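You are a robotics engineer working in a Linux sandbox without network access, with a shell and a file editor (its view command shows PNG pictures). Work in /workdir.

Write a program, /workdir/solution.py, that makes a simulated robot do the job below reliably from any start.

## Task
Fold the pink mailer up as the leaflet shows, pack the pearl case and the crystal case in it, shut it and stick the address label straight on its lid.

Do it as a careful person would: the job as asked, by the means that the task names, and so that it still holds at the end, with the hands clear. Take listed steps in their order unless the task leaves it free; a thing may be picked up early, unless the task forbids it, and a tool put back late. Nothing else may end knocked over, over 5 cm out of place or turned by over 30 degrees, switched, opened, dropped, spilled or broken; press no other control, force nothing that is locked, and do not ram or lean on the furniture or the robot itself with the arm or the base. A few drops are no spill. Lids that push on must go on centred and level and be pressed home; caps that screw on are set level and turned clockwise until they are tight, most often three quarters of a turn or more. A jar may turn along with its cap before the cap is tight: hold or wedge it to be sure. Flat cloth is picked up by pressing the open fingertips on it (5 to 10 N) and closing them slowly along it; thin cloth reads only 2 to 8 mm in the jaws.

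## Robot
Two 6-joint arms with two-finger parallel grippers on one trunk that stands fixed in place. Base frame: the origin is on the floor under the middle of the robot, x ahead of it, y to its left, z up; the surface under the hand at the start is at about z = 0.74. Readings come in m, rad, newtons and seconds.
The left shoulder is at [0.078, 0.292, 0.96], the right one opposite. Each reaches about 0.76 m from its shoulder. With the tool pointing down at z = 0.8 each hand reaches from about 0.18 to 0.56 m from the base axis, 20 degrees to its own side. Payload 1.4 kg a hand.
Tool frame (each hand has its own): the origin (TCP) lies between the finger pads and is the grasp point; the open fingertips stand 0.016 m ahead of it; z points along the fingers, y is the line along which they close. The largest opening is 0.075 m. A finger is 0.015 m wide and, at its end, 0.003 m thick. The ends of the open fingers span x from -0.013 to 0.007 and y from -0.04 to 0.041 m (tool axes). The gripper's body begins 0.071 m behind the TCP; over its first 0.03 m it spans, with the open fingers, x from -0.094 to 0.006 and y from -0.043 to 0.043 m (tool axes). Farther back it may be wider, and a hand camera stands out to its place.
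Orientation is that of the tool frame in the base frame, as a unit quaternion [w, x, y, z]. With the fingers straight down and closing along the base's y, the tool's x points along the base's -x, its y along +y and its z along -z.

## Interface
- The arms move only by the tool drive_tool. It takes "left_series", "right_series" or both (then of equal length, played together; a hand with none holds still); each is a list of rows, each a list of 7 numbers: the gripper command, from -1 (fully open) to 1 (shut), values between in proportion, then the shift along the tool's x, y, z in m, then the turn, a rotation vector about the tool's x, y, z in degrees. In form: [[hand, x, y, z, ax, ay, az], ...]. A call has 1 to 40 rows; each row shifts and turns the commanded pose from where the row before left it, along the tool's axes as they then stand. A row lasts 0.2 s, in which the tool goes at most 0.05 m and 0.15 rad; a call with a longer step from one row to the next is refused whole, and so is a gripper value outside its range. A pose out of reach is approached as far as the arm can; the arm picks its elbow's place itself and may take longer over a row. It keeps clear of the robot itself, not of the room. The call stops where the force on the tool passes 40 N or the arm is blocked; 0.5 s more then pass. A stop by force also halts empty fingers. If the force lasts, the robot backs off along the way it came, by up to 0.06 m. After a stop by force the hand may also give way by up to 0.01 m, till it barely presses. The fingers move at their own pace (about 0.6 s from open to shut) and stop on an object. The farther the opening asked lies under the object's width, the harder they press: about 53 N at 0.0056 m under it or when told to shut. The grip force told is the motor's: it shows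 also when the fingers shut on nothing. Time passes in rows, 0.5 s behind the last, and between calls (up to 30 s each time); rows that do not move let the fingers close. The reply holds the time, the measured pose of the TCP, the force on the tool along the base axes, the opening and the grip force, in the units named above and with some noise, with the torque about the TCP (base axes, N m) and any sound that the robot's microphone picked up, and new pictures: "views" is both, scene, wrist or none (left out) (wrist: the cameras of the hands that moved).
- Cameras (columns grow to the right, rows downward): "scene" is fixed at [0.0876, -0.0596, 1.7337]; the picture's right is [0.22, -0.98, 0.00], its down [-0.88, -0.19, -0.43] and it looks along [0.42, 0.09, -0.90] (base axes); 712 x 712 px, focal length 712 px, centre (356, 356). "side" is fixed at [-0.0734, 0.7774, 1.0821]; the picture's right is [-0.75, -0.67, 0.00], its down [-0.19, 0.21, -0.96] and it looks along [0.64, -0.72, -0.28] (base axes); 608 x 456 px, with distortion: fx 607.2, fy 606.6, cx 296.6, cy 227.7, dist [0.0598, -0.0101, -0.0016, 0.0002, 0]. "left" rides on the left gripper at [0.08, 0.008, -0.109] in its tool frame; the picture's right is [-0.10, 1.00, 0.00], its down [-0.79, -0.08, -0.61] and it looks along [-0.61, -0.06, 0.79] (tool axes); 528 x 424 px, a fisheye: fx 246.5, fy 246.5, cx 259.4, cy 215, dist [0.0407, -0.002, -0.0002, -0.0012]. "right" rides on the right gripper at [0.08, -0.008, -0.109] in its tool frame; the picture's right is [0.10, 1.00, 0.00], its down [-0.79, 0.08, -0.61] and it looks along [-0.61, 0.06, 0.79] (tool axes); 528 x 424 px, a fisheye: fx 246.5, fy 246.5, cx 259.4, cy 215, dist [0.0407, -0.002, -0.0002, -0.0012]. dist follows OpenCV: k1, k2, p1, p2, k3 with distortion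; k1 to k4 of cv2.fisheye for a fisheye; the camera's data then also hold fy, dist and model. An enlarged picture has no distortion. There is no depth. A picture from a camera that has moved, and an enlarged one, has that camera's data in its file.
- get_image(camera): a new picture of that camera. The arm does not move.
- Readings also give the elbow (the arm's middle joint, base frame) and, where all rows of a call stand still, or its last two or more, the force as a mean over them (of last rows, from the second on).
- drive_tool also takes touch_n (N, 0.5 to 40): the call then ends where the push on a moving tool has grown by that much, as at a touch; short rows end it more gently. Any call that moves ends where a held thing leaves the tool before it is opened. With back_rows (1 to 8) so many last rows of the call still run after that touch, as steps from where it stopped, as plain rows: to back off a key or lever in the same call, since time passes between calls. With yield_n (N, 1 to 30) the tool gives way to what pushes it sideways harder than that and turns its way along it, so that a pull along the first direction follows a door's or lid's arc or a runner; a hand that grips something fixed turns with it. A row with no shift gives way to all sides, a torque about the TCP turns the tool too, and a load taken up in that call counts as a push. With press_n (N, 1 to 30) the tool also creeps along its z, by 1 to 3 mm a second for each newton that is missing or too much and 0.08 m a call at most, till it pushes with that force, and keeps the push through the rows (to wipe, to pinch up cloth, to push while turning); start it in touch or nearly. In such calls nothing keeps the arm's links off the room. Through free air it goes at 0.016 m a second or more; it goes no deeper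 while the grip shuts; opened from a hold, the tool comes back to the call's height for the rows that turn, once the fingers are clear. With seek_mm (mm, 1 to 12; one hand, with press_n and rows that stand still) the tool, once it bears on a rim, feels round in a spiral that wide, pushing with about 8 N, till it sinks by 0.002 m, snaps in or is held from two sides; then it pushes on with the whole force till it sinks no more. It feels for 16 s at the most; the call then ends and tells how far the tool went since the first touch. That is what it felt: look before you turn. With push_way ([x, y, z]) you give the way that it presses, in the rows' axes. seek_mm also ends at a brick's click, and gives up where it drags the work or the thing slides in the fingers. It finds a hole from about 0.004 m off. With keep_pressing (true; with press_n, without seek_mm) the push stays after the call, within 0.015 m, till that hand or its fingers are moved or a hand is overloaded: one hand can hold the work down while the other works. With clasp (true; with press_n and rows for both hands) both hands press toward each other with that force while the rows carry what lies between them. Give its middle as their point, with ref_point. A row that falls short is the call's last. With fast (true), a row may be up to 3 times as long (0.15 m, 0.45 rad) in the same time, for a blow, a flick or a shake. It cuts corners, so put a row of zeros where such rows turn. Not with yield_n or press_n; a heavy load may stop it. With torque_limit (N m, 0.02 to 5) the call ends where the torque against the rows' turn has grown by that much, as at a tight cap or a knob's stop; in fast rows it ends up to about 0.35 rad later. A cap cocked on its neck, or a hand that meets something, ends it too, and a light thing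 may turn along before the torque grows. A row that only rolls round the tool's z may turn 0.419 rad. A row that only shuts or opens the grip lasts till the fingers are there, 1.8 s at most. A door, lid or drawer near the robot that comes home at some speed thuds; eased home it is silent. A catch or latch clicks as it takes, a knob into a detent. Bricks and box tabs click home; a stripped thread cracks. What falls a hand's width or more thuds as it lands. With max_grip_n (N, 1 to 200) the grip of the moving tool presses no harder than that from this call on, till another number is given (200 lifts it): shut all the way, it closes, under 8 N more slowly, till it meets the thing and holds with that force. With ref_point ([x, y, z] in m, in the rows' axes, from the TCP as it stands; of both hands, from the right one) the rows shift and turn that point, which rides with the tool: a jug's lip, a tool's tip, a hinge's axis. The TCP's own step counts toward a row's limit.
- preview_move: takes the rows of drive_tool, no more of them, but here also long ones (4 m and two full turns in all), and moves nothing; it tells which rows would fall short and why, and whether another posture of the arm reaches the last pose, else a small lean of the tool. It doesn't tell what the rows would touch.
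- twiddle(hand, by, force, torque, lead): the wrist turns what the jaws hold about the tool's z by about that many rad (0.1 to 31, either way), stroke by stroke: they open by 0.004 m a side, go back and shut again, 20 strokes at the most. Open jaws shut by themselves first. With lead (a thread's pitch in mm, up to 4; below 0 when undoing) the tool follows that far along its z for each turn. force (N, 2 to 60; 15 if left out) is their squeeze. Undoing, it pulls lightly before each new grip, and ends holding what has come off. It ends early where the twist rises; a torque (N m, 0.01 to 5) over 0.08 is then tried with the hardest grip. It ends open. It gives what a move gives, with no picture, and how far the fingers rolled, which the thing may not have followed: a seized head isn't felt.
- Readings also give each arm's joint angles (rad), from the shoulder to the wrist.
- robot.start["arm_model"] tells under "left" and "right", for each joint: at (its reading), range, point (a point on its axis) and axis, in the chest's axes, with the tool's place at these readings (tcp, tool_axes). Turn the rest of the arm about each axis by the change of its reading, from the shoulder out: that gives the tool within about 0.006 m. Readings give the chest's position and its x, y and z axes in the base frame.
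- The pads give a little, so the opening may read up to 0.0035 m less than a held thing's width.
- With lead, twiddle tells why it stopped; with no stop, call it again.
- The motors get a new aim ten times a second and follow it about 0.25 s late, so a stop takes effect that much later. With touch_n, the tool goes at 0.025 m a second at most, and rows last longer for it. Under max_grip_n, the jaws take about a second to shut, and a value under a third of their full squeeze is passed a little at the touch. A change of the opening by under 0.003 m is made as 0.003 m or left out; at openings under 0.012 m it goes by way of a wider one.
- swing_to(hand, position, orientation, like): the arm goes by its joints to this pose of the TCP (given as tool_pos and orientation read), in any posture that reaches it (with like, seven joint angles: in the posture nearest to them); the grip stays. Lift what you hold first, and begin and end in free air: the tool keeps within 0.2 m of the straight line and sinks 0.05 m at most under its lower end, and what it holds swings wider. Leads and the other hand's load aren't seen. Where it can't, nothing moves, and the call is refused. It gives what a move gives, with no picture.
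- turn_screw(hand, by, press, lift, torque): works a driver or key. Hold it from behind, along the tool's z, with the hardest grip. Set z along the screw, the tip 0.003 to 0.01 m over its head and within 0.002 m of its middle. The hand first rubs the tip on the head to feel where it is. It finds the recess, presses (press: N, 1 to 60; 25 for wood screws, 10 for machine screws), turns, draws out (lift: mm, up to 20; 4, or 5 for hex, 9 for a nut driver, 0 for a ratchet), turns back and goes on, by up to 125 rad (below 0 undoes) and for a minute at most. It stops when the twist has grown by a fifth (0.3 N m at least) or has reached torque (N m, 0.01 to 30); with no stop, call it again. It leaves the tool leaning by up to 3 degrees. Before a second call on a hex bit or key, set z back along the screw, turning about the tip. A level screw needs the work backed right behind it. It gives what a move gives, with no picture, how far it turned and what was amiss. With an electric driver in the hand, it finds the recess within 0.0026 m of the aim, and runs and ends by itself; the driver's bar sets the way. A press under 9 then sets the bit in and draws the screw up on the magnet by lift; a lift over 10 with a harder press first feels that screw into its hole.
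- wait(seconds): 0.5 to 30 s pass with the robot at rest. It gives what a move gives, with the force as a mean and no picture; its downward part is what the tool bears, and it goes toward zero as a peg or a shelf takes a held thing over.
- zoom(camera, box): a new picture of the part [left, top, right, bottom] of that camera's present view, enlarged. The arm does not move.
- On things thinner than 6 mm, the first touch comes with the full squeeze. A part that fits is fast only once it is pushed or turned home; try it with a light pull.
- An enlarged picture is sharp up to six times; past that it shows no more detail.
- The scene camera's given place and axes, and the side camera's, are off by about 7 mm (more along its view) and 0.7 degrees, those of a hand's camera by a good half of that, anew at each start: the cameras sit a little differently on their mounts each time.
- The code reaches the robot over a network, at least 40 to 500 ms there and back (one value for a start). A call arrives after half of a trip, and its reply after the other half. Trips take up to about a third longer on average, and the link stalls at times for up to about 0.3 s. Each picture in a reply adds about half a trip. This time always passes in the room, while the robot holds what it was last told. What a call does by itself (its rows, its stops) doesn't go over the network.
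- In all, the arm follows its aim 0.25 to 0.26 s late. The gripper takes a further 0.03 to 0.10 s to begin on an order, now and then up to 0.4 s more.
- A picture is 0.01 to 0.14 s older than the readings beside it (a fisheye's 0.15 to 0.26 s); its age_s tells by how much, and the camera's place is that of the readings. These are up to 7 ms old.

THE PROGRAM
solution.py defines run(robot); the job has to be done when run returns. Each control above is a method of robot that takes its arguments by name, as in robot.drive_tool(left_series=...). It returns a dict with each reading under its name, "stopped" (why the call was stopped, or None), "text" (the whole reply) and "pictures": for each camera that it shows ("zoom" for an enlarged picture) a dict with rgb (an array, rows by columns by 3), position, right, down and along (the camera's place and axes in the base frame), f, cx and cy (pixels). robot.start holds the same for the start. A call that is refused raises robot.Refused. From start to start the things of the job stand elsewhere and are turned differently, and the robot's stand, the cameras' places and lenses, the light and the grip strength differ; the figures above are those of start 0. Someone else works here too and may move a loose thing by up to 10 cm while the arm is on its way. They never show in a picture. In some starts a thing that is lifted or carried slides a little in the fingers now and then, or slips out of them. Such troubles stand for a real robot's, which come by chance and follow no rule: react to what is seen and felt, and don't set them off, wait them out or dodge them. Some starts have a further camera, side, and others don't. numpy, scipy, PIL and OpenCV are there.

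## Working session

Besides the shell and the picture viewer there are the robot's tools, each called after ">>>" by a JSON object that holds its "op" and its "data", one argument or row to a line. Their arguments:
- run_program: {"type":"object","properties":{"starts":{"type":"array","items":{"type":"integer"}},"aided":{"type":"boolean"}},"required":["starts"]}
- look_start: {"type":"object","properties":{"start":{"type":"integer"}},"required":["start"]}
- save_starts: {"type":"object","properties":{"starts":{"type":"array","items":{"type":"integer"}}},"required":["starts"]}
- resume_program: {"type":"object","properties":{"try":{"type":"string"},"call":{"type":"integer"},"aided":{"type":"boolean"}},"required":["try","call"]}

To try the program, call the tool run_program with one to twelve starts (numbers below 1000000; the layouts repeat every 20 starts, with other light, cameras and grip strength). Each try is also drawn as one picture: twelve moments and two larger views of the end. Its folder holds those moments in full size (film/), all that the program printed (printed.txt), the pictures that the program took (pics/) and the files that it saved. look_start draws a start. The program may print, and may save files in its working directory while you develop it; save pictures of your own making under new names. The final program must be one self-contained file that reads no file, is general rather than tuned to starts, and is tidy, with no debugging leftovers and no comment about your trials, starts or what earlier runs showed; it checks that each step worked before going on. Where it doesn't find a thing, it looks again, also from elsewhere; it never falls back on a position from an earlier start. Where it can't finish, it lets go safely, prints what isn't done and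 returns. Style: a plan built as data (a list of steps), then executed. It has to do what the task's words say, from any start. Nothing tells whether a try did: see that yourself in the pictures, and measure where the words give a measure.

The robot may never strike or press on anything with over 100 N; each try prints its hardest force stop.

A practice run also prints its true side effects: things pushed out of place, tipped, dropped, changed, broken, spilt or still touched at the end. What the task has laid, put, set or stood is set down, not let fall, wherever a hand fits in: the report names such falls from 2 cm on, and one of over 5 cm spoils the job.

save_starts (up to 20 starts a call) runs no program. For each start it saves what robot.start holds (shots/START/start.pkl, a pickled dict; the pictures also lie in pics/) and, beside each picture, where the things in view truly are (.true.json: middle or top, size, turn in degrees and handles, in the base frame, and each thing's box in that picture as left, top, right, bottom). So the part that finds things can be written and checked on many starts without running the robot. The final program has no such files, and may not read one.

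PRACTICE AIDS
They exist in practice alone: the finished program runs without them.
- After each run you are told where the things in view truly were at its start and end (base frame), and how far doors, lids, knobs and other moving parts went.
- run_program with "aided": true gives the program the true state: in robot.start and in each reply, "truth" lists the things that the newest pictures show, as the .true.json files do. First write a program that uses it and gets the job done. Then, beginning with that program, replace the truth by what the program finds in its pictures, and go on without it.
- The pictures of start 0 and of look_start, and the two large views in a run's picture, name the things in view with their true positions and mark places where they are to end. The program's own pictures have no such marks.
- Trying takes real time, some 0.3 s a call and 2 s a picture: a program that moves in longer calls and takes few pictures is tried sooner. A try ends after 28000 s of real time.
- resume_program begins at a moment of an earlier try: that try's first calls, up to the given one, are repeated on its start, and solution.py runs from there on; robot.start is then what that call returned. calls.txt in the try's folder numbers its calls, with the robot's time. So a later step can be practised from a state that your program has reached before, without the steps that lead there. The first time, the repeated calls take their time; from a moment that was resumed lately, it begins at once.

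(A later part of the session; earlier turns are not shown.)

```bash
cd /workdir/dev; wc -l [a-s]_*.py y_dev.py x_*.py; cat a_core.py b_rig.py
```

```text
   259 a_core.py
   189 b_rig.py
   123 c_flat.py
   129 d_cal.py
    66 e_card.py
   399 f_see.py
    75 g_room.py
   402 m_moves.py
   112 n_cases.py
   608 p_job.py
    90 y_dev.py
    22 x_cal2.py
    27 x_exp.py
     4 x_f1.py
    40 x_flip.py
     9 x_lock.py
     1 x_truth.py
  2555 total
"""Fold the pink mailer, pack the two cases in it, shut it and label it."""
import re
from collections import namedtuple
from functools import cached_property
from itertools import chain, permutations, product

import cv2
import numpy as np
from scipy.ndimage import distance_transform_edt, map_coordinates
from scipy.optimize import least_squares
from scipy.spatial import ConvexHull, cKDTree
from scipy.spatial.transform import Rotation

HANDS = ('left', 'right')
OTHER = {'left': 'right', 'right': 'left'}
SIGN = {'left': 1, 'right': -1}             # each hand's side along the base's y
SIDE = {'left': -1, 'right': 1}             # and along the mailer's x
TABLE = 0.74
X, Y, UP = np.eye(3)
DOWN = np.diag([-1.0, 1.0, -1.0])
TIP = np.array([0.001, 0.0, 0.016])         # middle of the fingers' ends, tool frame
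OPENING = 0.075
GIVE = (0.025, 0.021, 0.059, 0.122)         # sag of shoulder, elbow and wrist joints, rad per m of the hand's overhang
SLUMP, PITCH = np.array([0.001, 0.0, -0.0022]), -0.014      # how far the shoulders lie and lean from where they are read
NEUTRAL = np.array([0.35, 0.3, 0.82])       # where the left arm's joint offsets leave its hand's place as read
SERVO = 1 / np.array([300, 300, 300, 16, 16, 10])                   # how far a joint's reading gives, rad per N m
FLEX = np.array([0.0017, 0.0017, 0.004, 0.0085, 0.0137, 0.0137])    # and how far it gives unread


class Trouble(Exception):
    """A step that could not be done."""


# ---------------------------------------------------------------- small geometry

def rot(vector):
    return cv2.Rodrigues(np.asarray(vector, float))[0]


def rotvec(matrix):
    return Rotation.from_matrix(matrix).as_rotvec()


def turn(axis, degrees):
    return rot(np.radians(degrees) * np.asarray(axis, float))


def unit(vector):
    vector = np.asarray(vector, float)
    return vector / (np.linalg.norm(vector, axis=-1, keepdims=True) + 1e-12)


def heading(degrees):
    return np.array([np.cos(np.radians(degrees)), np.sin(np.radians(degrees)), 0.0])


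def wrap(degrees, period=360.0):
    return (degrees + period / 2) % period - period / 2


def stance(body, tilt=0.0, lean=0.0):
    """Fingers down with the gripper's body toward `body`, then its back end tilted toward `lean`."""
    return turn(heading(lean + 90), tilt) @ turn(UP, body) @ DOWN


def placed(pose):
    """Origin and axes of things that lie on the table at (x, y, turn in degrees)."""
    pose = np.asarray(pose, float)
    c, s = np.cos(np.radians(pose[..., 2])), np.sin(np.radians(pose[..., 2]))
    axes = np.stack([c, -s, 0 * c, s, c, 0 * c, 0 * c, 0 * c, 0 * c + 1], -1).reshape(c.shape + (3, 3))
    return pose * [1, 1, 0] + TABLE * UP, axes


def in_room(pose, points):
    """Points of a thing's own frame in the base frame, for one pose of it or for many."""
    origin, axes = placed(pose)
    return origin[..., None, :] + np.asarray(points, float) @ np.swapaxes(axes, -1, -2)


def orthonormal(matrix):
    u, _, v = np.linalg.svd(matrix)
    return u @ v


# ---------------------------------------------------------------- arms

class Arm:
    """Closed-form kinematics of one arm, with the joint offsets found by calibration.

    A posture is (azimuth, upper arm's slope, forearm's slope, wrist's slope, side tilt, roll).
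    """

    def __init__(self, model, chest):
        used = [0, 1, 3, 4, 5, 6]
        points = np.array(model['point'])[used] + chest
        axes = unit(np.array(model['axis'])[used])
        tool = orthonormal(np.array(model['tool_axes']).T)
        tcp = np.array(model['tcp']) + chest
        self.foot = np.r_[points[0, :2], points[1, 2]]
        wrist = points[5] + axes[5] * ((points[4] - points[5]) @ axes[5])
        self.lengths = np.linalg.norm(np.diff([self.foot, *points[1:4], wrist], axis=0), axis=1)
        self.hand = tool.T @ (tcp + tool @ TIP - wrist)
        self.home = self.posture(tcp + tool @ TIP, tool)
        across = heading(np.degrees(self.home[0]) + 90)
        pitch = -np.sign(axes[1:4] @ across)
        slopes = np.diag([np.sign(axes[0, 2]), 0, 0, 0, 0, np.sign(axes[5] @ tool[:, 2])])
        slopes[1:4, 1:4] = np.tril(np.ones((3, 3))) * pitch
        tilted = turn(axes[4], 1.0) @ tool
        slopes[4, 4] = np.sign(self.posture(wrist + tilted @ self.hand, tilted)[4] - self.home[4])
        self.to_joints = np.linalg.inv(slopes)
        self.at = np.array(model['at'])[used]
        self.range = np.array(model['range'])[used]
        self.tune(np.zeros(6), np.zeros(2))
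        self.shift = np.zeros(3)            # what is left of the error at the place where the hand now works
        self.stated = self.mount = None     # the hand camera's place and axes in the tool frame: as given, as found

    def tune(self, offsets, lean):
        """Take the joints' readings to be off by so much, and the shoulder to lean so far about x and y."""
        neutral = self.posture(NEUTRAL * [1, np.sign(self.foot[1]), 1], DOWN)
        tips, axes = self.pose(neutral + np.outer([0, 1], offsets))
        read, true = tips - axes @ TIP
        self.offsets, self.lean, self.shoulder = offsets, rot([lean[0], lean[1] + PITCH, 0]), self.foot + SLUMP + read - true

    def chain(self, posture):
        """Shoulder, elbow, wrist joint, wrist centre, fingertip, and the tool's axes."""
        g = np.asarray(posture, float)
        c, s = np.cos(g)[..., None], np.sin(g)[..., None]
        out = np.concatenate([c[..., 0, :], s[..., 0, :], 0 * c[..., 0, :]], -1)
        across = np.cross(UP, out)
        points = [self.foot + self.lengths[0] * out]
        for i in (1, 2, 3):
            along = c[..., i, :] * out + s[..., i, :] * UP
            points.append(points[-1] + self.lengths[i] * along)
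        z = c[..., 4, :] * along + s[..., 4, :] * across
        x0 = s[..., 3, :] * out - c[..., 3, :] * UP
        x = c[..., 5, :] * x0 + s[..., 5, :] * np.cross(z, x0)
        axes = np.stack([x, np.cross(z, x), z], -1)
        return points + [points[-1] + axes @ self.hand], axes

    def pose(self, posture):
        points, axes = self.chain(posture)
        return points[-1], axes

    def posture(self, tip, axes):
        """The posture for a fingertip pose; NaN where the arm is too short."""
        wrist = tip - axes @ self.hand - self.foot
        out = unit(wrist * [1, 1, 0])
        z = axes[..., 2]
        slope = np.arctan2(z[..., 2], (z * out).sum(-1))
        tilt = np.arcsin(np.clip((z * np.cross(UP, out)).sum(-1), -1, 1))
        x0 = np.sin(slope)[..., None] * out - np.cos(slope)[..., None] * UP
        roll = np.arctan2((axes[..., 0] * np.cross(z, x0)).sum(-1), (axes[..., 0] * x0).sum(-1))
        r0, upper, fore, link = self.lengths
        r = (wrist * out).sum(-1) - r0 - link * np.cos(slope)
        h = wrist[..., 2] - link * np.sin(slope)
        d = np.hypot(r, h)
        with np.errstate(invalid='ignore'):
            first = np.arctan2(h, r) + np.arccos((upper ** 2 + d ** 2 - fore ** 2) / (2 * upper * d))
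            second = np.arctan2(h, r) - np.arccos((fore ** 2 + d ** 2 - upper ** 2) / (2 * fore * d))
        return np.stack([np.arctan2(out[..., 1], out[..., 0]), first, second, slope, tilt, roll], -1)

    def margin(self, posture):
        """How far (rad) the joints are from their ends; negative if out of reach."""
        joints = self.at + (posture - self.home) @ self.to_joints.T
        room = np.minimum(joints - self.range[:, 0], self.range[:, 1] - joints)
        return np.nan_to_num(room, nan=-1.0).min(-1)

    def error(self, posture):
        """How far the true posture is from the one read: the offsets, and the sag under the hand's weight."""
        points, axes = self.chain(posture)
        centre = points[-1] + axes @ [-0.01, 0, -0.11]
        out = unit((points[0] - self.foot) * [1, 1, 0])
        pitch = np.cumsum([-give * ((centre - points[i]) * out).sum(-1) for i, give in enumerate(GIVE[:3])], 0)
        side = GIVE[3] * np.cross(centre - points[3], -UP) * np.cross(unit(points[3] - points[2]), np.cross(UP, out))
        return self.offsets + np.stack([0 * pitch[0], *pitch, side.sum(-1), 0 * pitch[0]], -1)

    def pose_at(self, posture):
        """The true fingertip pose when this posture is read."""
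        tip, axes = self.pose(posture + self.error(posture))
        return self.shoulder + self.shift + (tip - self.foot) @ self.lean.T, self.lean @ axes

    def read_at(self, tip, axes):
        """The posture that is read at this true fingertip pose."""
        posture = self.posture(self.foot + (tip - self.shift - self.shoulder) @ self.lean, self.lean.T @ axes)
        return posture - self.error(posture - self.error(posture))

    def give(self, posture, push, softness):
        """How far the posture gives when the fingertip pushes with this force and torque."""
        (tip, axes), (tips, turned) = self.pose(posture), self.pose(posture + 1e-5 * np.eye(6))
        slopes = np.c_[tips - tip, rotvec(turned @ axes.T)] / 1e-5
        to_posture = np.linalg.inv(self.to_joints)
        return to_posture @ (softness * (to_posture.T @ slopes @ push))

    def arc(self, begin, end, step=0.09):
        """Fingertip poses on the way between two poses when all joints turn evenly."""
        begin, end = self.posture(*begin), self.posture(*end)
        count = int(np.nan_to_num(np.abs(end - begin).max()) / step) + 1
        return self.pose(begin + np.linspace(0, 1, count + 1)[1:, None] * (end - begin))


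# ---------------------------------------------------------------- cameras

CELL = 0.005
GRID = np.stack(np.broadcast_arrays(np.arange(-0.1, 0.95, CELL)[:, None], np.arange(-0.75, 0.75, CELL), TABLE), -1)


class View:
    """A picture with its camera's pose and lens."""

    def __init__(self, picture):
        self.rgb = picture['rgb']
        self.size = np.array(self.rgb.shape[1::-1])
        self.position = np.array(picture['position'], float)
        self.axes = orthonormal(np.array([picture['right'], picture['down'], picture['along']], float).T)
        self.focal = np.array([picture['f'], picture.get('fy', picture['f'])], float)
        self.centre = np.array([picture['cx'], picture['cy']], float)
        self.model = picture.get('model')
        self.dist = picture.get('dist')
        self.doubt = 0.002 if self.model == 'fisheye' else 0.0005     # how far the camera may be from its place, m

    @cached_property
    def colours(self):
        return Colours(self.rgb)

    def scale(self, points):
        """Pixels per m at these points."""
        return self.focal[0] / np.linalg.norm(points.mean(0) - self.position)

    def lens(self, local):
        """Pixels of points that are given in the camera's frame."""
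        if self.model == 'fisheye':
            radius = np.hypot(local[..., 0], local[..., 1])
            angle = np.arctan2(radius, local[..., 2])
            bent = angle * (1 + sum(k * angle ** (2 * i + 2) for i, k in enumerate(self.dist)))
            flat = local[..., :2] * (bent / np.maximum(radius, 1e-9))[..., None]
        else:
            flat = local[..., :2] / np.maximum(local[..., 2:], 1e-3)
            if self.model:
                k1, k2, p1, p2, k3 = self.dist
                a, b = flat[..., 0], flat[..., 1]
                r2 = np.minimum(a * a + b * b, 1.5)
                gain = 1 + k1 * r2 + k2 * r2 ** 2 + k3 * r2 ** 3
                flat = np.stack([a * gain + 2 * p1 * a * b + p2 * (r2 + 2 * a * a),
                                 b * gain + p1 * (r2 + 2 * b * b) + 2 * p2 * a * b], -1)
        return flat * self.focal + self.centre

    def project(self, points):
        return self.lens((np.asarray(points) - self.position) @ self.axes)

    def sample(self, image, pixels):
        flat = np.clip(pixels - 0.5, -9, 9999).astype(np.float32)
        return cv2.remap(image, flat[..., 0], flat[..., 1], cv2.INTER_LINEAR, borderValue=0)

    def inside(self, pixels, border=4):
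        return ((pixels > border) & (pixels < self.size - border)).all(-1)

    def from_above(self, image, height=0.0):
        """An image of this view laid on the map's grid, this high over the table."""
        return self.sample(image, self.project(GRID + height * UP))


# ---------------------------------------------------------------- moving the arms

Aim = namedtuple('Aim', 'tip axes gap push rows', defaults=(None, None, None, None, 1))
FREE = np.zeros(6)


def push(force, lever=(0, 0, 0)):
    """Force and torque at the fingertips' middle for a force that acts this far from it."""
    return np.r_[force, np.cross(lever, force)]


def completed(aim, before):
    """The aim with all that it leaves open taken from the aim before it."""
    return Aim(*(old if new is None else new for old, new in zip(before, aim)))


class Rig:
    """Moves the fingertips through true poses, keeps track of the commands and takes the pictures."""

    def __init__(self, robot):
        self.robot = robot
        self.reading, self.clicks = {}, 0
        self.note(robot.start)
        chest = np.array([0.0, 0.0, robot.start['chest position'][2]])
        self.arms = {h: Arm(robot.start['arm_model'][h], chest) for h in HANDS}
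        self.lenses = {name: View(picture) for name, picture in robot.start['pictures'].items()}
        self.fixed = {}     # a fixed camera's true place, and the turn that its given axes are off by
        self.aim, self.command, self.trim, self.adrift = {}, {}, {}, set()
        self.barred = {h: [] for h in HANDS}    # aims that the arms could not get to
        for h, arm in self.arms.items():
            view, (tip, axes) = self.lenses[h], self.read(h)
            arm.stated = arm.mount = (axes.T @ (view.position - tip), axes.T @ view.axes)
            self.restart(h, self.gap(h))

    def note(self, reply):
        self.reading.update({k: v for k, v in reply.items() if k != 'pictures'})
        self.clicks += sum(line.count('click') for line in reply.get('text', '').splitlines() if line.startswith('heard'))
        return reply

    def call(self, control, **arguments):
        try:
            return self.note(getattr(self.robot, control)(**arguments))
        except self.robot.Refused as refusal:
            for hand in HANDS:
                self.restart(hand, self.aim[hand].gap)
            raise Trouble(f'{control} was refused: {refusal}') from None

    def restart(self, hand, gap):
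        """Take the hand's present pose as its aim, as the robot does after a stop."""
        self.command[hand], self.trim[hand] = self.read(hand), np.zeros(6)
        self.aim[hand] = Aim(*self.where(hand), gap, FREE)
        self.adrift.add(hand)

    def read(self, hand):
        w, x, y, z = self.reading[hand + '_orientation']
        axes = Rotation.from_quat([x, y, z, w]).as_matrix()
        return np.array(self.reading[hand + '_tool_pos']) + axes @ TIP, axes

    def posture(self, hand):
        return self.arms[hand].posture(*self.read(hand))

    def where(self, hand):
        return self.arms[hand].pose_at(self.posture(hand))

    def gap(self, hand):
        return self.reading[hand + '_finger_gap']

    def force(self, hand):
        return np.array(self.reading[hand + '_ft_force'])

    def sweep(self, frames, step, swing):
        """One aim a row for each hand that the frames name."""
        now = {h: self.aim[h] for h in HANDS if any(h in frame for frame in frames)}
        tracks = {h: [] for h in now}
        for frame in frames:
            goals = {h: completed(frame.get(h, Aim()), now[h]) for h in now}
            legs = {h: (goal.tip - now[h].tip, rotvec(goal.axes @ now[h].axes.T), goal.push - now[h].push)
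                    for h, goal in goals.items()}
            needs = [np.linalg.norm(part) / most - 1e-6 for leg in legs.values() for part, most in zip(leg, (step, swing, 6))]
            count = int(np.ceil(max(needs + [goal.rows for goal in goals.values()])))
            for h, (shift, spin, rise) in legs.items():
                tracks[h] += [Aim(now[h].tip + shift * t, rot(spin * t) @ now[h].axes, goals[h].gap, now[h].push + rise * t)
                              for t in np.arange(1, count + 1) / count]
            now = goals
        return tracks

    def play(self, ways, step=0.03, swing=0.11, rest=0, carrying=False, **options):
        """Lead each hand through its list of aims, all in step. Returns why they stopped early, if they did."""
        frames = [{h: way[i] for h, way in ways.items() if i < len(way)} for i in range(max(map(len, ways.values())))]
        tracks = self.sweep(frames + [{}] * rest, step, swing)
        for h, track in tracks.items():
            postures = self.arms[h].read_at(np.array([t.tip for t in track]), np.array([t.axes for t in track]))
            margins = self.arms[h].margin(postures)
            if margins.min() < 0.004:
                self.bar(h, track[margins.argmin()])
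        while any(tracks.values()):
            before = dict(self.aim)
            series = {h + '_series': self.rows(h, track[:40]) for h, track in tracks.items()}
            reply = self.call('drive_tool', **series, **options)
            stop, short = reply['stopped'], dict(re.findall(r'(left|right) hand out of reach.*?rows? (\d+)', reply['text']))
            for h in HANDS if stop else short:
                self.restart(h, self.aim[h].gap)
            for h in short.keys() & tracks.keys():
                self.bar(h, tracks[h][int(short[h]) - 1])
            if not stop:
                tracks = {h: track[40:] for h, track in tracks.items()}
                continue
            row = re.search(r'stopped in row (\d+)', reply['text'])
            if carrying or not row or 'held thing left' not in reply['text']:
                return stop
            ahead = {h: [before[h]] + tracks.get(h, [before[h]] * max(map(len, tracks.values()))) for h in HANDS}
            tracks = self.sweep([dict(zip(HANDS, pair)) for pair in zip(*ahead.values())][int(row[1]) - 1:], 0.04, 0.12)
        return None

    def bar(self, hand, aim):
        self.barred[hand].append(aim)
        raise Trouble(f'a pose lies out of the {hand} arm\'s reach')

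    def settle(self, hand):
        """Make up for what the joints' friction leaves of the last move."""
        for _ in range(3):
            if np.linalg.norm(self.where(hand)[0] - self.aim[hand].tip) > 0.0006:
                lag = self.arms[hand].read_at(*self.aim[hand][:2]) - self.posture(hand)
                self.trim[hand] = np.clip(self.trim[hand] + lag, -0.04, 0.04)
                self.play({hand: [Aim()]}, rest=2)

    def correct(self, hand, error):
        """Take it that the hand is this far from where it was thought to be."""
        self.arms[hand].shift = self.arms[hand].shift + error
        self.aim[hand] = self.aim[hand]._replace(tip=self.aim[hand].tip + error)

    def travel(self, ways, **options):
        """Swing hands through free air along their lists of aims."""
        self.trim.update({h: np.zeros(6) for h in ways})
        stop = self.play(ways, step=0.04, swing=0.12, **options)
        if stop:
            raise Trouble(f'a hand was held up on its way: {stop}')
        for h in self.adrift & set(ways):
            self.anchor(h)

    def direct(self, hand, goal):
        """The aims that lead to a goal with all joints turning evenly."""
        return [Aim(*pose, goal.gap, FREE) for pose in zip(*self.arms[hand].arc(self.aim[hand][:2], goal[:2]))]

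    def anchor(self, hand):
        """Give the hand its present command anew as an absolute pose, since a stop leaves it unknown."""
        tip, axes = self.command[hand]
        x, y, z, w = Rotation.from_matrix(axes).as_quat().tolist()
        self.call('swing_to', hand=hand, position=(tip - axes @ TIP).tolist(), orientation=[w, x, y, z],
                  like=list(self.reading[hand + '_joint angles']))
        self.adrift.discard(hand)

    def rows(self, hand, track):
        arm, rows = self.arms[hand], []
        for aim in track:
            posture = arm.read_at(aim.tip, aim.axes)
            tip, axes = arm.pose(posture + self.trim[hand] + arm.give(posture, aim.push, SERVO + FLEX))
            old_tip, old_axes = self.command[hand]
            shift = old_axes.T @ (tip - axes @ TIP - old_tip + old_axes @ TIP)
            grip = np.clip(1 - 2 * aim.gap / OPENING, -1, 1)
            rows.append([float(v) for v in (grip, *shift, *np.degrees(rotvec(old_axes.T @ axes)))])
            self.command[hand], self.aim[hand] = (tip, axes), aim
        return rows

    def camera(self, name):
        """A camera's true place, its true axes and the axes that the robot gives for it."""
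        if name in HANDS:
            arm, (tip, axes) = self.arms[name], self.where(name)
            return tip + axes @ arm.mount[0], axes @ arm.mount[1], self.read(name)[1] @ arm.stated[1]
        lens = self.lenses[name]
        position, error = self.fixed.get(name, (lens.position, np.eye(3)))
        return position, error @ lens.axes, lens.axes

    def see(self, name, points=None, border=10):
        """A new view of a camera, put where the camera truly is; with points, enlarged round them. None if they are out of it."""
        if points is None:
            picture = self.call('get_image', camera=name)['pictures'][name]
        else:
            lens, (position, axes, _) = self.lenses[name], self.camera(name)
            pixels = lens.lens((np.reshape(points, (-1, 3)) - position) @ axes)
            low, high = np.maximum(pixels.min(0) - border, 0), np.minimum(pixels.max(0) + border, lens.size)
            if (high - low).min() < border:
                return None
            picture = self.call('zoom', camera=name, box=[int(v) for v in (*low, *high)])['pictures']['zoom']
        view, (position, axes, given) = View(picture), self.camera(name)
        view.position, view.axes = position, axes @ given.T @ view.axes
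        return view
```

```bash
cd /workdir/dev; cat m_moves.py
```

```text
# ---------------------------------------------------------------- moves, as data in a thing's own frame

Move = namedtuple('Move', 'verb hand aims options')
NONE = np.zeros(3)


def aim(point, axes, gap=0.0, finger=NONE, force=NONE, rows=1):
    """An aim given in mm. With `finger`, the point is for the fingertip on that side; `force` is what it pushes with."""
    offset = axes[:, 1] * np.sign(axes[:, 1] @ finger) * gap / 2000
    return Aim(np.asarray(point) / 1000 - offset, axes, gap / 1000, push(force, offset), rows)


def pointing(body, tilt=0.0, lean=0.0):
    """A stance in the mailer's frame; its directions are counted from the mailer's y, toward its left."""
    return stance(body + 90, tilt, lean + 90)


def approach(hand, goal, by='mailer'):
    """Through free air, round whatever is in the way; from there the hand's camera checks where this thing is."""
    return Move('approach', hand, [goal], {'by': by})


def go(hand, *aims, **options):
    """Straight from aim to aim."""
    return Move('go', hand, aims, options)


def leave(hand, *aims, **options):
    """Like go; then the hand is free and returns to its lookout."""
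    return Move('leave', hand, aims, options)


def spare(hand, *aims):
    """Aims that are not gone to, but for which there has to be room."""
    return Move('spare', hand, aims, {})


def held(hand, name, width):
    """The fingers should now have a thing of this width (mm) between them."""
    return Move('held', hand, (), {'name': name, 'width': width / 1000})


def keep(hand):
    """This hand's hold on the card is to outlast the step and any trouble."""
    return Move('keep', hand, (), {})


def expect(fact, otherwise):
    return Move('expect', None, (), {'fact': fact, 'otherwise': otherwise})


def hold(seconds=7):
    """A crease takes its set while it is held."""
    return Move('hold', None, (), {'seconds': seconds})


def look(**bent):
    """Find the mailer anew; the keywords tell which creases should have changed, and to what."""
    return Move('look', None, (), {'bent': {name.replace('_', ' '): angle for name, angle in bent.items()}})


def crease(name, along):
    """A point of a flat flap's crease, the way the flap runs from there, and its length."""
    _, start, way, outline = PANELS[name]
    out = np.array([*way, 0.0])
    point = np.array([*start, 1.6]) + np.abs(np.cross(out, UP)) * along
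    return point, out, ((np.array(outline) - start) @ way).max()


def if_small(deviation, most):
    """A felt deviation, or none if it is too large to be one, as when the moves are only rehearsed."""
    return deviation * (abs(deviation) < most)


def rest_angle(held):
    """Where a crease springs back to after it was held at this angle."""
    return 0.65 * (held - 12)


# ---------------------------------------------------------------- folding the tray

def flip(job, hand, name, along, body, most):
    """Lift a flat flap: one fingertip bears on the card inside the crease, the other on the flap's edge, and the hand rolls."""
    hinge, out, length = crease(name, along)
    press, squeezed = 16, 0.03

    def axes(angle):
        return turn(np.cross(out, UP), angle) @ pointing(body)

    def heel(height, force=0, rows=1):
        return aim(hinge + out * (length + 2.5) + (height - 1.6) * UP, axes(-2), length + 16.5, out, rows=rows)._replace(push=push(-force * UP))

    def toe(angle, force, opened=0, height=0, rows=1):
        span = inset * np.cos(np.radians(angle)) + np.sqrt(length ** 2 - (inset * np.sin(np.radians(angle))) ** 2) - angle / 30
        one = aim(spot + height * UP, axes(angle), span + opened, -out, -force * UP, rows)
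        return one if opened else one._replace(gap=squeezed)

    inset, spot = 10, hinge - 14 * out
    yield spare(hand, toe(most + 2, 0, 1))
    yield approach(hand, heel(60))
    yield go(hand, heel(4), rest=2, settle=True)
    yield go(hand, heel(0, rows=2), heel(0, press), rest=1)
    yield go(hand, Aim(gap=squeezed), rest=6, max_grip_n=8)
    inset += if_small(1000 * job.rig.gap(hand) - length - inset, 18)
    spot = hinge + out * (if_small((1000 * job.fingertip(hand) - hinge) @ out - (length - inset) / 2, 9) - inset)
    yield go(hand, *[toe(a, press) for a in (-1.5, 0, 2, 4)])
    yield go(hand, *[toe(a, np.interp(a, [10, 25], [press, 5 + most / 5])) for a in np.linspace(6, most, most // 3)], rest=1, max_grip_n=13)
    yield hold(5)
    yield go(hand, toe(most / 2, 0.6 * press), swing=0.08)
    yield leave(hand, toe(most / 2, 0, 10, 3, 3), toe(most / 2, 0, 10, 60), max_grip_n=200)


def sweep(job, hand, name, along, body, lean, gap, last, pin_at, pin_axes, force):
    """Get under a lifted flap and lay it over while the other hand pins the base: with the shut fingers, or with one finger's pad."""
    hinge, out, length = crease(name, along)
    axes, steep, thick = turn(np.cross(out, UP), -lean) @ pointing(body), (90 if gap else 101) - lean, 0.8 if gap else 2.5
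    first, rest, helper = np.clip(job.angles[name], 6, 90), rest_angle(last), OTHER[hand]

    def way(angle):
        return out * np.cos(np.radians(angle)) + UP * np.sin(np.radians(angle))

    def at(angle, off=0, force=0, height=0, rows=1):
        edge, face = hinge - PIVOT * UP + length * way(angle), max(angle, steep)
        depth = np.interp(angle, [35, 70], [min(length * way(first)[2] - gap / 25, 12), 12])
        return aim(edge - depth * way(face) - (thick + off) * way(face + 90) + height * UP, axes, gap, out, force * way(face + 90), rows)

    def pin(height, force=0, rows=1):
        return aim((*pin_at, height), pin_axes, force=-force * UP, rows=rows)

    yield approach(hand, at(first, 6, 0, 50))
    yield approach(helper, pin(85))
    yield go(helper, pin(6), pin(1.6, rows=2), pin(1.6, 14), rest=1)
    yield go(hand, at(first, 6), rest=1)
    yield go(hand, at(first, 0, force, rows=3), *[at(a, 0, force) for a in (*np.arange(first + 5, last, 5), last)], rest=2)
    yield hold()
    yield go(hand, *[at(a, 2) for a in np.linspace(last, rest - 5, 7)], at(rest - 5, 8), at(rest - 5, 10, 0, 55), rest=1)
    yield leave(helper, pin(1.6), pin(90))
    yield leave(hand)


def front_grip(job, hand, gap, height=0, force=0, rows=1):
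    """An aim on the raised front wall, near this hand's end of it."""
    side, wall = SIDE[hand], np.clip(job.angles['front'], 80, 92)
    axes = turn(X, 90 - wall) @ pointing(side * 90, 32, -side * 90)
    return aim(on_panel('front', (side * 42, -76.6 - height, PIVOT), {'front': wall}), axes, gap, force=-force * UP, rows=rows)


def take_front(job, hand):
    yield approach(hand, front_grip(job, hand, 32, 55))
    yield go(hand, front_grip(job, hand, 32), rest=1)
    yield go(hand, front_grip(job, hand, 0), rest=2, max_grip_n=30)
    yield go(hand, front_grip(job, hand, 0, force=4))


def steady_front(job):
    """Have the left hand hold the front wall, for the lid's weight tips the blank while the back wall is half up."""
    if job.kept != 'left':
        yield from take_front(job, 'left')
        yield keep('left')
        yield look()


def release_front(job, hand):
    yield leave(hand, Aim(push=FREE), Aim(gap=0.024, rows=3), front_grip(job, hand, 24, 70))


def round_corner(hand, corner, inward, angle, off=0, force=0, rise=0, rows=1):
    """An aim that leads a flap round its upright crease at `corner` with one finger, the other one behind its wall."""
    side, c, s = SIDE[hand], np.cos(np.radians(angle)), np.sin(np.radians(angle))
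    normal = -side * s * X + c * inward
    point = corner + side * (30 * c + 6) * X + (30 * s - 4 * np.clip(3 * c, 0, 1)) * inward + rise * UP - (1 + off) * normal
    gap = min(60, (point - corner) @ inward + 1.3 + np.interp(angle, [90, 135], [14, 0])) if angle > 60 else 45
    return aim(point, pointing(side * 90, 38, -side * 90), gap, inward, force * normal, rows)


def fold_front_ear(job, hand):
    def at(*how, **more):
        return round_corner(hand, np.array([SIDE[hand] * 89.4, -54, 23]), Y, *how, **more)

    yield from take_front(job, OTHER[hand])
    yield approach(hand, at(0, 18, rise=55))
    yield go(hand, at(0, 18), rest=1)
    yield go(hand, *[at(a, 0, np.interp(a, [0, 110, 135], [0.4, 1, 0])) for a in range(0, 136, 9)], rest=1)
    yield go(hand, at(150, rows=2), at(163, rows=2)._replace(gap=0.012), rest=2)
    yield hold()
    yield go(hand, *[at(a, 1, rows=2) for a in (150, 130, 110, 95)], at(92, 6), at(92, 6, rise=50), rest=1)
    yield from release_front(job, OTHER[hand])
    yield leave(hand)


def ear_grip(wall, lean, gap, force=0, height=0, out=0, rows=1):
    """An aim on the right back ear, by which the right hand turns the back wall; `out` swings the ear outward."""
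    point = on_panel('right back ear', (110.4, 78, PIVOT), {'back': wall, 'right back ear': 90 - out})
    return aim(point + height * UP, turn(UP, out) @ pointing(0, lean, 180), gap, force=-force * UP, rows=rows)


def turn_back(first, last):
    yield approach('right', ear_grip(first, -8, 26, height=50))
    yield go('right', ear_grip(first, -8, 26), rest=1, settle=True)
    yield go('right', ear_grip(first, -8, 0), rest=3, max_grip_n=200)
    yield go('right', *[ear_grip(a, a - first - 8, 0, 3) for a in np.linspace(first, last, 13)], rest=2)


def lift_back(job):
    """The first part of the back wall's way, which is more than the wrist can turn at once."""
    first = job.angles['back']
    yield from steady_front(job)
    yield from turn_back(first, 66)
    yield hold()
    yield go('right', *[ear_grip(a, a - first - 8, 0, 1) for a in np.linspace(66, 35, 5)], rest=1)
    yield leave('right', ear_grip(35, 27 - first, 20, rows=3), ear_grip(35, 27 - first, 20, height=60))


def roll_side(job, hand):
    """Raise a side wall, roll its inner wall over the ears and press the tabs home."""
    side = SIDE[hand]

    def under(outer, top, inner, along, off):
        angles = np.radians(np.cumsum([outer, top, inner]))
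        ways = np.c_[np.cos(angles), np.sin(angles)]
        return (92, PIVOT) + np.array([54.6, 5.8, along]) @ ways + off * ways[2, ::-1] * (1, -1)

    def rolling(point, tilt, gap):
        axes = turn(Y, side * tilt) @ pointing(0, np.interp(tilt, [45, 62], [32, 20]), 180)
        return aim((side * point[0], 0, point[1]), axes, gap, -side * X)

    def pressing(spin, lean, tilt, gap, x, y, z, force=0):
        return aim((side * x + slid, y, z), turn(Y, side * tilt) @ pointing(side * spin, lean, 180), gap, side * X + Y, -force * UP)

    def roll(*stations, rest=1, **options):
        return go(hand, *[rolling(*s) for s in stations], step=0.007, swing=0.07, rest=rest, **options)

    def press(*stations, rest=1):
        return go(hand, *[pressing(*s) for s in stations], step=0.005, swing=0.06, rest=rest)

    yield approach(hand, rolling((212, 70), 45, 0))
    yield roll(((210, 7), 45, 0))
    yield roll(((196, 8), 45, 0), ((192, 22), 45, 0), ((185, 36), 45, 0), (under(22, 11, 31, 40, 2), 45, 20),
               (under(37, 17, 36, 38, 2), 45, 50), (under(55, 30, 40, 36, 1), 45, 50), ((76, 77), 45, 52))
    yield roll(((66, 62), 45, 44))
    yield roll(((64, 46), 36, 38), ((64, 38), 28, 34))
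    yield roll(((70, 30), 14, 24))
    yield roll(((78, 28), 4, 15))
    yield roll(((85, 26), 0, 7), rest=3, max_grip_n=12)
    yield expect(0.0076 < job.rig.gap(hand), f'the {hand} wall has got away')
    yield hold()
    slid = if_small(1000 * job.fingertip(hand)[0] - side * 88, 9)
    yield press((0, 32, 0, 14, 92.8, 0, 26), (0, 32, 0, 14, 92.8, 0, 42))
    yield press((20, 32, 3, 20, 95, 2, 46), (40, 30, 8, 30, 96, 8, 51))
    yield press((55, 28, 14, 40, 94.5, 16, 55), (70, 28, 22, 48, 93, 24, 57))
    for spin in (84, 87, 82, 90):   # the far fingertip climbs the wall's top, the near one swings the tabs out over their slots
        yield press((79, 28, 30, 50, 91, 30, 58.5, 0.5), (84, 28, 30, 50, 86, 31, 59.5, 1), (84, 28, 30, 50, 86, 31, 59.5, 4))
        yield press((80, 27, 14, 54, 87.5, 32, 59, 4), (78, 27, 3, 58, 88, 32, 59, 4), rest=2)
        yield press((spin - 4, 27, -4, 58, 88, 32, 59, 4), (spin, 27, -7, 58, 88, 32, 59, 4), rest=2)
        for force in (10, 15, 20):
            yield press((spin, 27, -7, 58, 88, 32, 58, force), rest=2)
            if latched(job, hand):
                yield press((spin, 27, -7, 58, 88, 32, 59, 2), (77, 27, -4, 58, 87, 32, 58))
                return (yield leave(hand, pressing(74, 27, 0, 58, 85, 32, 100), step=0.005))
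        yield press((spin, 27, -7, 58, 88, 32, 59, 4), (80, 27, 14, 54, 87.5, 32, 59, 4))
    yield leave(hand, pressing(80, 27, 14, 54, 85, 32, 100), step=0.005)
    yield look(**{f'{hand} outer': 51, f'{hand} top': 40, f'{hand} inner': 72})
    yield expect(latched(job, hand), f'the {hand} wall has not clicked home')


def latched(job, hand):
    """Whether a side wall's two tabs have been heard to click home."""
    return job.rig.clicks >= 2 + 2 * HANDS.index(hand)


def lock_left(job):
    """Stand the back wall up and keep it there till the left side wall has caught its ear."""
    if job.kept == 'right':
        lean = np.degrees(np.arccos(-job.busy['right'].axes[2, 2]))
    else:
        first = np.clip(job.angles['back'], 25, 83)
        lean = 83 - first
        yield from steady_front(job)
        yield from turn_back(first, 91)
        yield go('right', ear_grip(91, lean, 0, 6))
        yield keep('right')
        yield from release_front(job, 'left')
    yield go('right', ear_grip(91, lean, 0, 6, out=14), ear_grip(91, lean, 0, 6, out=27), rest=1)
    yield look(back=91, right_back_ear=63)
    if not latched(job, 'left'):
        yield from roll_side(job, 'left')
    yield go('right', *[ear_grip(91, lean, 0, 3, out=a) for a in (18, 9, 0, -8)], rest=1)
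    last = ear_grip(91, lean, 16, out=-8, rows=3)
    yield leave('right', last, Aim(last.tip - 0.02 * last.axes[:, 2] + 0.065 * UP))


def on_ridge(height, force=0, rows=1):
    """An aim for the left hand on the locked left wall, where it pins the tray."""
    return aim((-89.3 - 0.7 * max(height - 62, 0), 0, height), turn(Y, -35) @ pointing(0), force=-force * UP, rows=rows)


def lock_right(job):
    def pin(height, force=0, rows=1):
        return aim((-74.7, 0, 58.1 + height), turn(Y, -62) @ pointing(-90), 40, force=-force * UP, rows=rows)

    def ears(x, height):
        return aim((x, 0, height), pointing(90, 38, -90), 44)

    yield approach('left', pin(35))
    yield go('left', pin(4), pin(0, rows=2), pin(0, 10), rest=1)
    if job.angles['right outer'] < 20:      # an ear that stands out would stop the wall
        yield approach('right', ears(116, 70))
        yield go('right', ears(116, 22), ears(100, 22), ears(86, 22), rest=2)
        yield leave('right', ears(108, 22), ears(116, 70))
    yield from roll_side(job, 'right')
    yield leave('left', pin(0), pin(80))


# ---------------------------------------------------------------- folding the lid and shutting it

def fold_wing(job, hand, tight=23):
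    side, helper = SIDE[hand], OTHER[hand]
    axes = pointing(-side * 90, 38, side * 90)

    def lid(gap, back, rows=1):
        return aim(np.array([-side * 45, 53.4, 128]) - back * axes[:, 2], axes, gap, rows=rows)

    def at(*how, **more):
        return round_corner(hand, np.array([side * 82.4, 53.4, 122]), -Y, *how, **more)

    yield approach(helper, lid(36, 105))
    yield go(helper, lid(36, 0), rest=1, settle=True)
    yield go(helper, lid(0, 0), rest=2, max_grip_n=30)
    yield approach(hand, at(0, 10, rise=50))
    yield go(hand, at(0, 10), rest=1)
    yield go(hand, *[at(a, 0, np.interp(a, [0, 110, 135], [0.3, 1.5, 0])) for a in range(0, 136, 9)], rest=1)
    yield go(hand, aim((side * 40, 54.2, 122), at(0).axes, tight, Y, rows=4), rest=2)
    yield hold()
    yield leave(hand, *[at(a, 1, rows=2) for a in (135, 120, 105, 92, 82)], at(78, 6), at(78, 6, rise=45))
    yield leave(helper, lid(30, 0, 3), lid(30, 105))


def pin_ridge():
    yield approach('left', on_ridge(100))
    yield go('left', on_ridge(62), rest=1, settle=True)
    yield go('left', on_ridge(57.5, rows=2), on_ridge(57.5, 18), rest=1)


def fold_tuck(job):
    """Pinch the tuck flap down to its crease and turn it while the lid leans back."""
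    def at(lid, tuck, gap, along=9, aside=0, rows=1):
        point = on_panel('tuck', (25 + aside, 207.3 + along, PIVOT), {'back': 89.4, 'lid': lid, 'tuck': tuck})
        return aim(point, turn(X, lid + tuck) @ pointing(90, 20, -90), gap, rows=rows)

    lid, tuck = job.angles['lid'], job.angles['tuck']
    yield from pin_ridge()
    yield approach('right', at(lid, tuck, 36, 20, 95))
    yield go('right', at(lid, tuck, 36, 20), at(lid, tuck, 36), rest=1, settle=True)
    yield go('right', at(lid, tuck, 0), rest=2, max_grip_n=40)
    yield go('right', *[at(*stage) for stage in np.linspace((lid, tuck, 0, 9), (-30, 106, 0, 5), 18)], rest=1)
    yield hold()
    yield leave('right', *[at(*stage) for stage in np.linspace((-30, 106, 0, 5), (-9, 58, 0, 5), 6)],
                at(-9, 58, 24, 5, rows=3), at(-9, 58, 24, 40, 20), at(-9, 58, 24, 45, 100))
    yield leave('left', on_ridge(57.5), on_ridge(120))


def shut(job):
    """Bring the lid down with the far fingertip while the near one curls the tuck flap in behind the front wall."""
    def on(panel, along, lid, tuck=0):
        return on_panel(panel, (25, PANELS[panel][1][1] + along, 0), {'back': 91, 'lid': lid, 'tuck': tuck})

    def spanning(lid, along, near, force=NONE, rows=1):
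        far = on('lid', along, lid)
        span = far - near
        bearing = 110 * np.radians(0.5 * lid + 10) * (lid > 0) / along * turn(X, lid) @ -Y
        axes = turn(X, np.degrees(np.arctan2(span[2], span[1]))) @ pointing(90, 10, -90)
        return aim((far + near) / 2 + UP, axes, min(np.linalg.norm(span), 75), rows=rows)._replace(
            push=push(bearing, span / 2000) + push(force, -span / 2000))

    def both(lid, tuck, along, out):
        return spanning(lid, along, on('tuck', out, lid, tuck), 87 * np.radians(max(tuck - 62, 0)) / out * turn(X, lid + tuck) @ -Y)

    def one(lid, along, lean=0, gap=75, rows=1):
        return spanning(lid, along, on('lid', along, lid) - gap * (turn(X, lean) @ Y), rows=rows)

    def slowly(*aims, step=0.004):
        return go('right', *aims, step=step, rest=2)

    begin, end = one(min(job.angles['lid'], 0) - 8, 85), one(90, 80)
    yield from pin_ridge()
    yield approach('right', begin._replace(tip=begin.tip + (0.11, 0, 0.035)))
    yield slowly(begin._replace(tip=begin.tip + 0.035 * UP), begin, step=0.03)
    yield slowly(*[one(a, np.interp(a, [-15, 45], [80, 72]), np.interp(a, [0, 45], [0, -18])) for a in range(-15, 46, 5)], step=0.01)
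    yield slowly(one(45, 72, -18, 54, 3), both(45, 62, 70, 35), step=0.006)
    yield slowly(*[both(*stage) for stage in np.linspace((45, 62, 70, 35), (47, 120, 67, 33), 11)[1:]], step=0.006)
    yield slowly(both(60, 117, 67, 31))
    yield slowly(both(66, 115, 67, 30))
    yield slowly(both(75, 112, 67, 28))
    yield slowly(one(76, 68, 25, 36), one(76, 68, 8, 36))
    yield slowly(one(77, 70, 5, 50), one(78, 76, 3, 72))
    yield slowly(one(85, 80), end)
    for force in (3, 6):
        yield slowly(end._replace(push=push(-force * UP, 0.0375 * Y)))
    yield leave('right', end._replace(push=FREE), Aim(end.tip + 0.07 * UP), step=0.01)
    yield leave('left', on_ridge(57.5), on_ridge(120))
```

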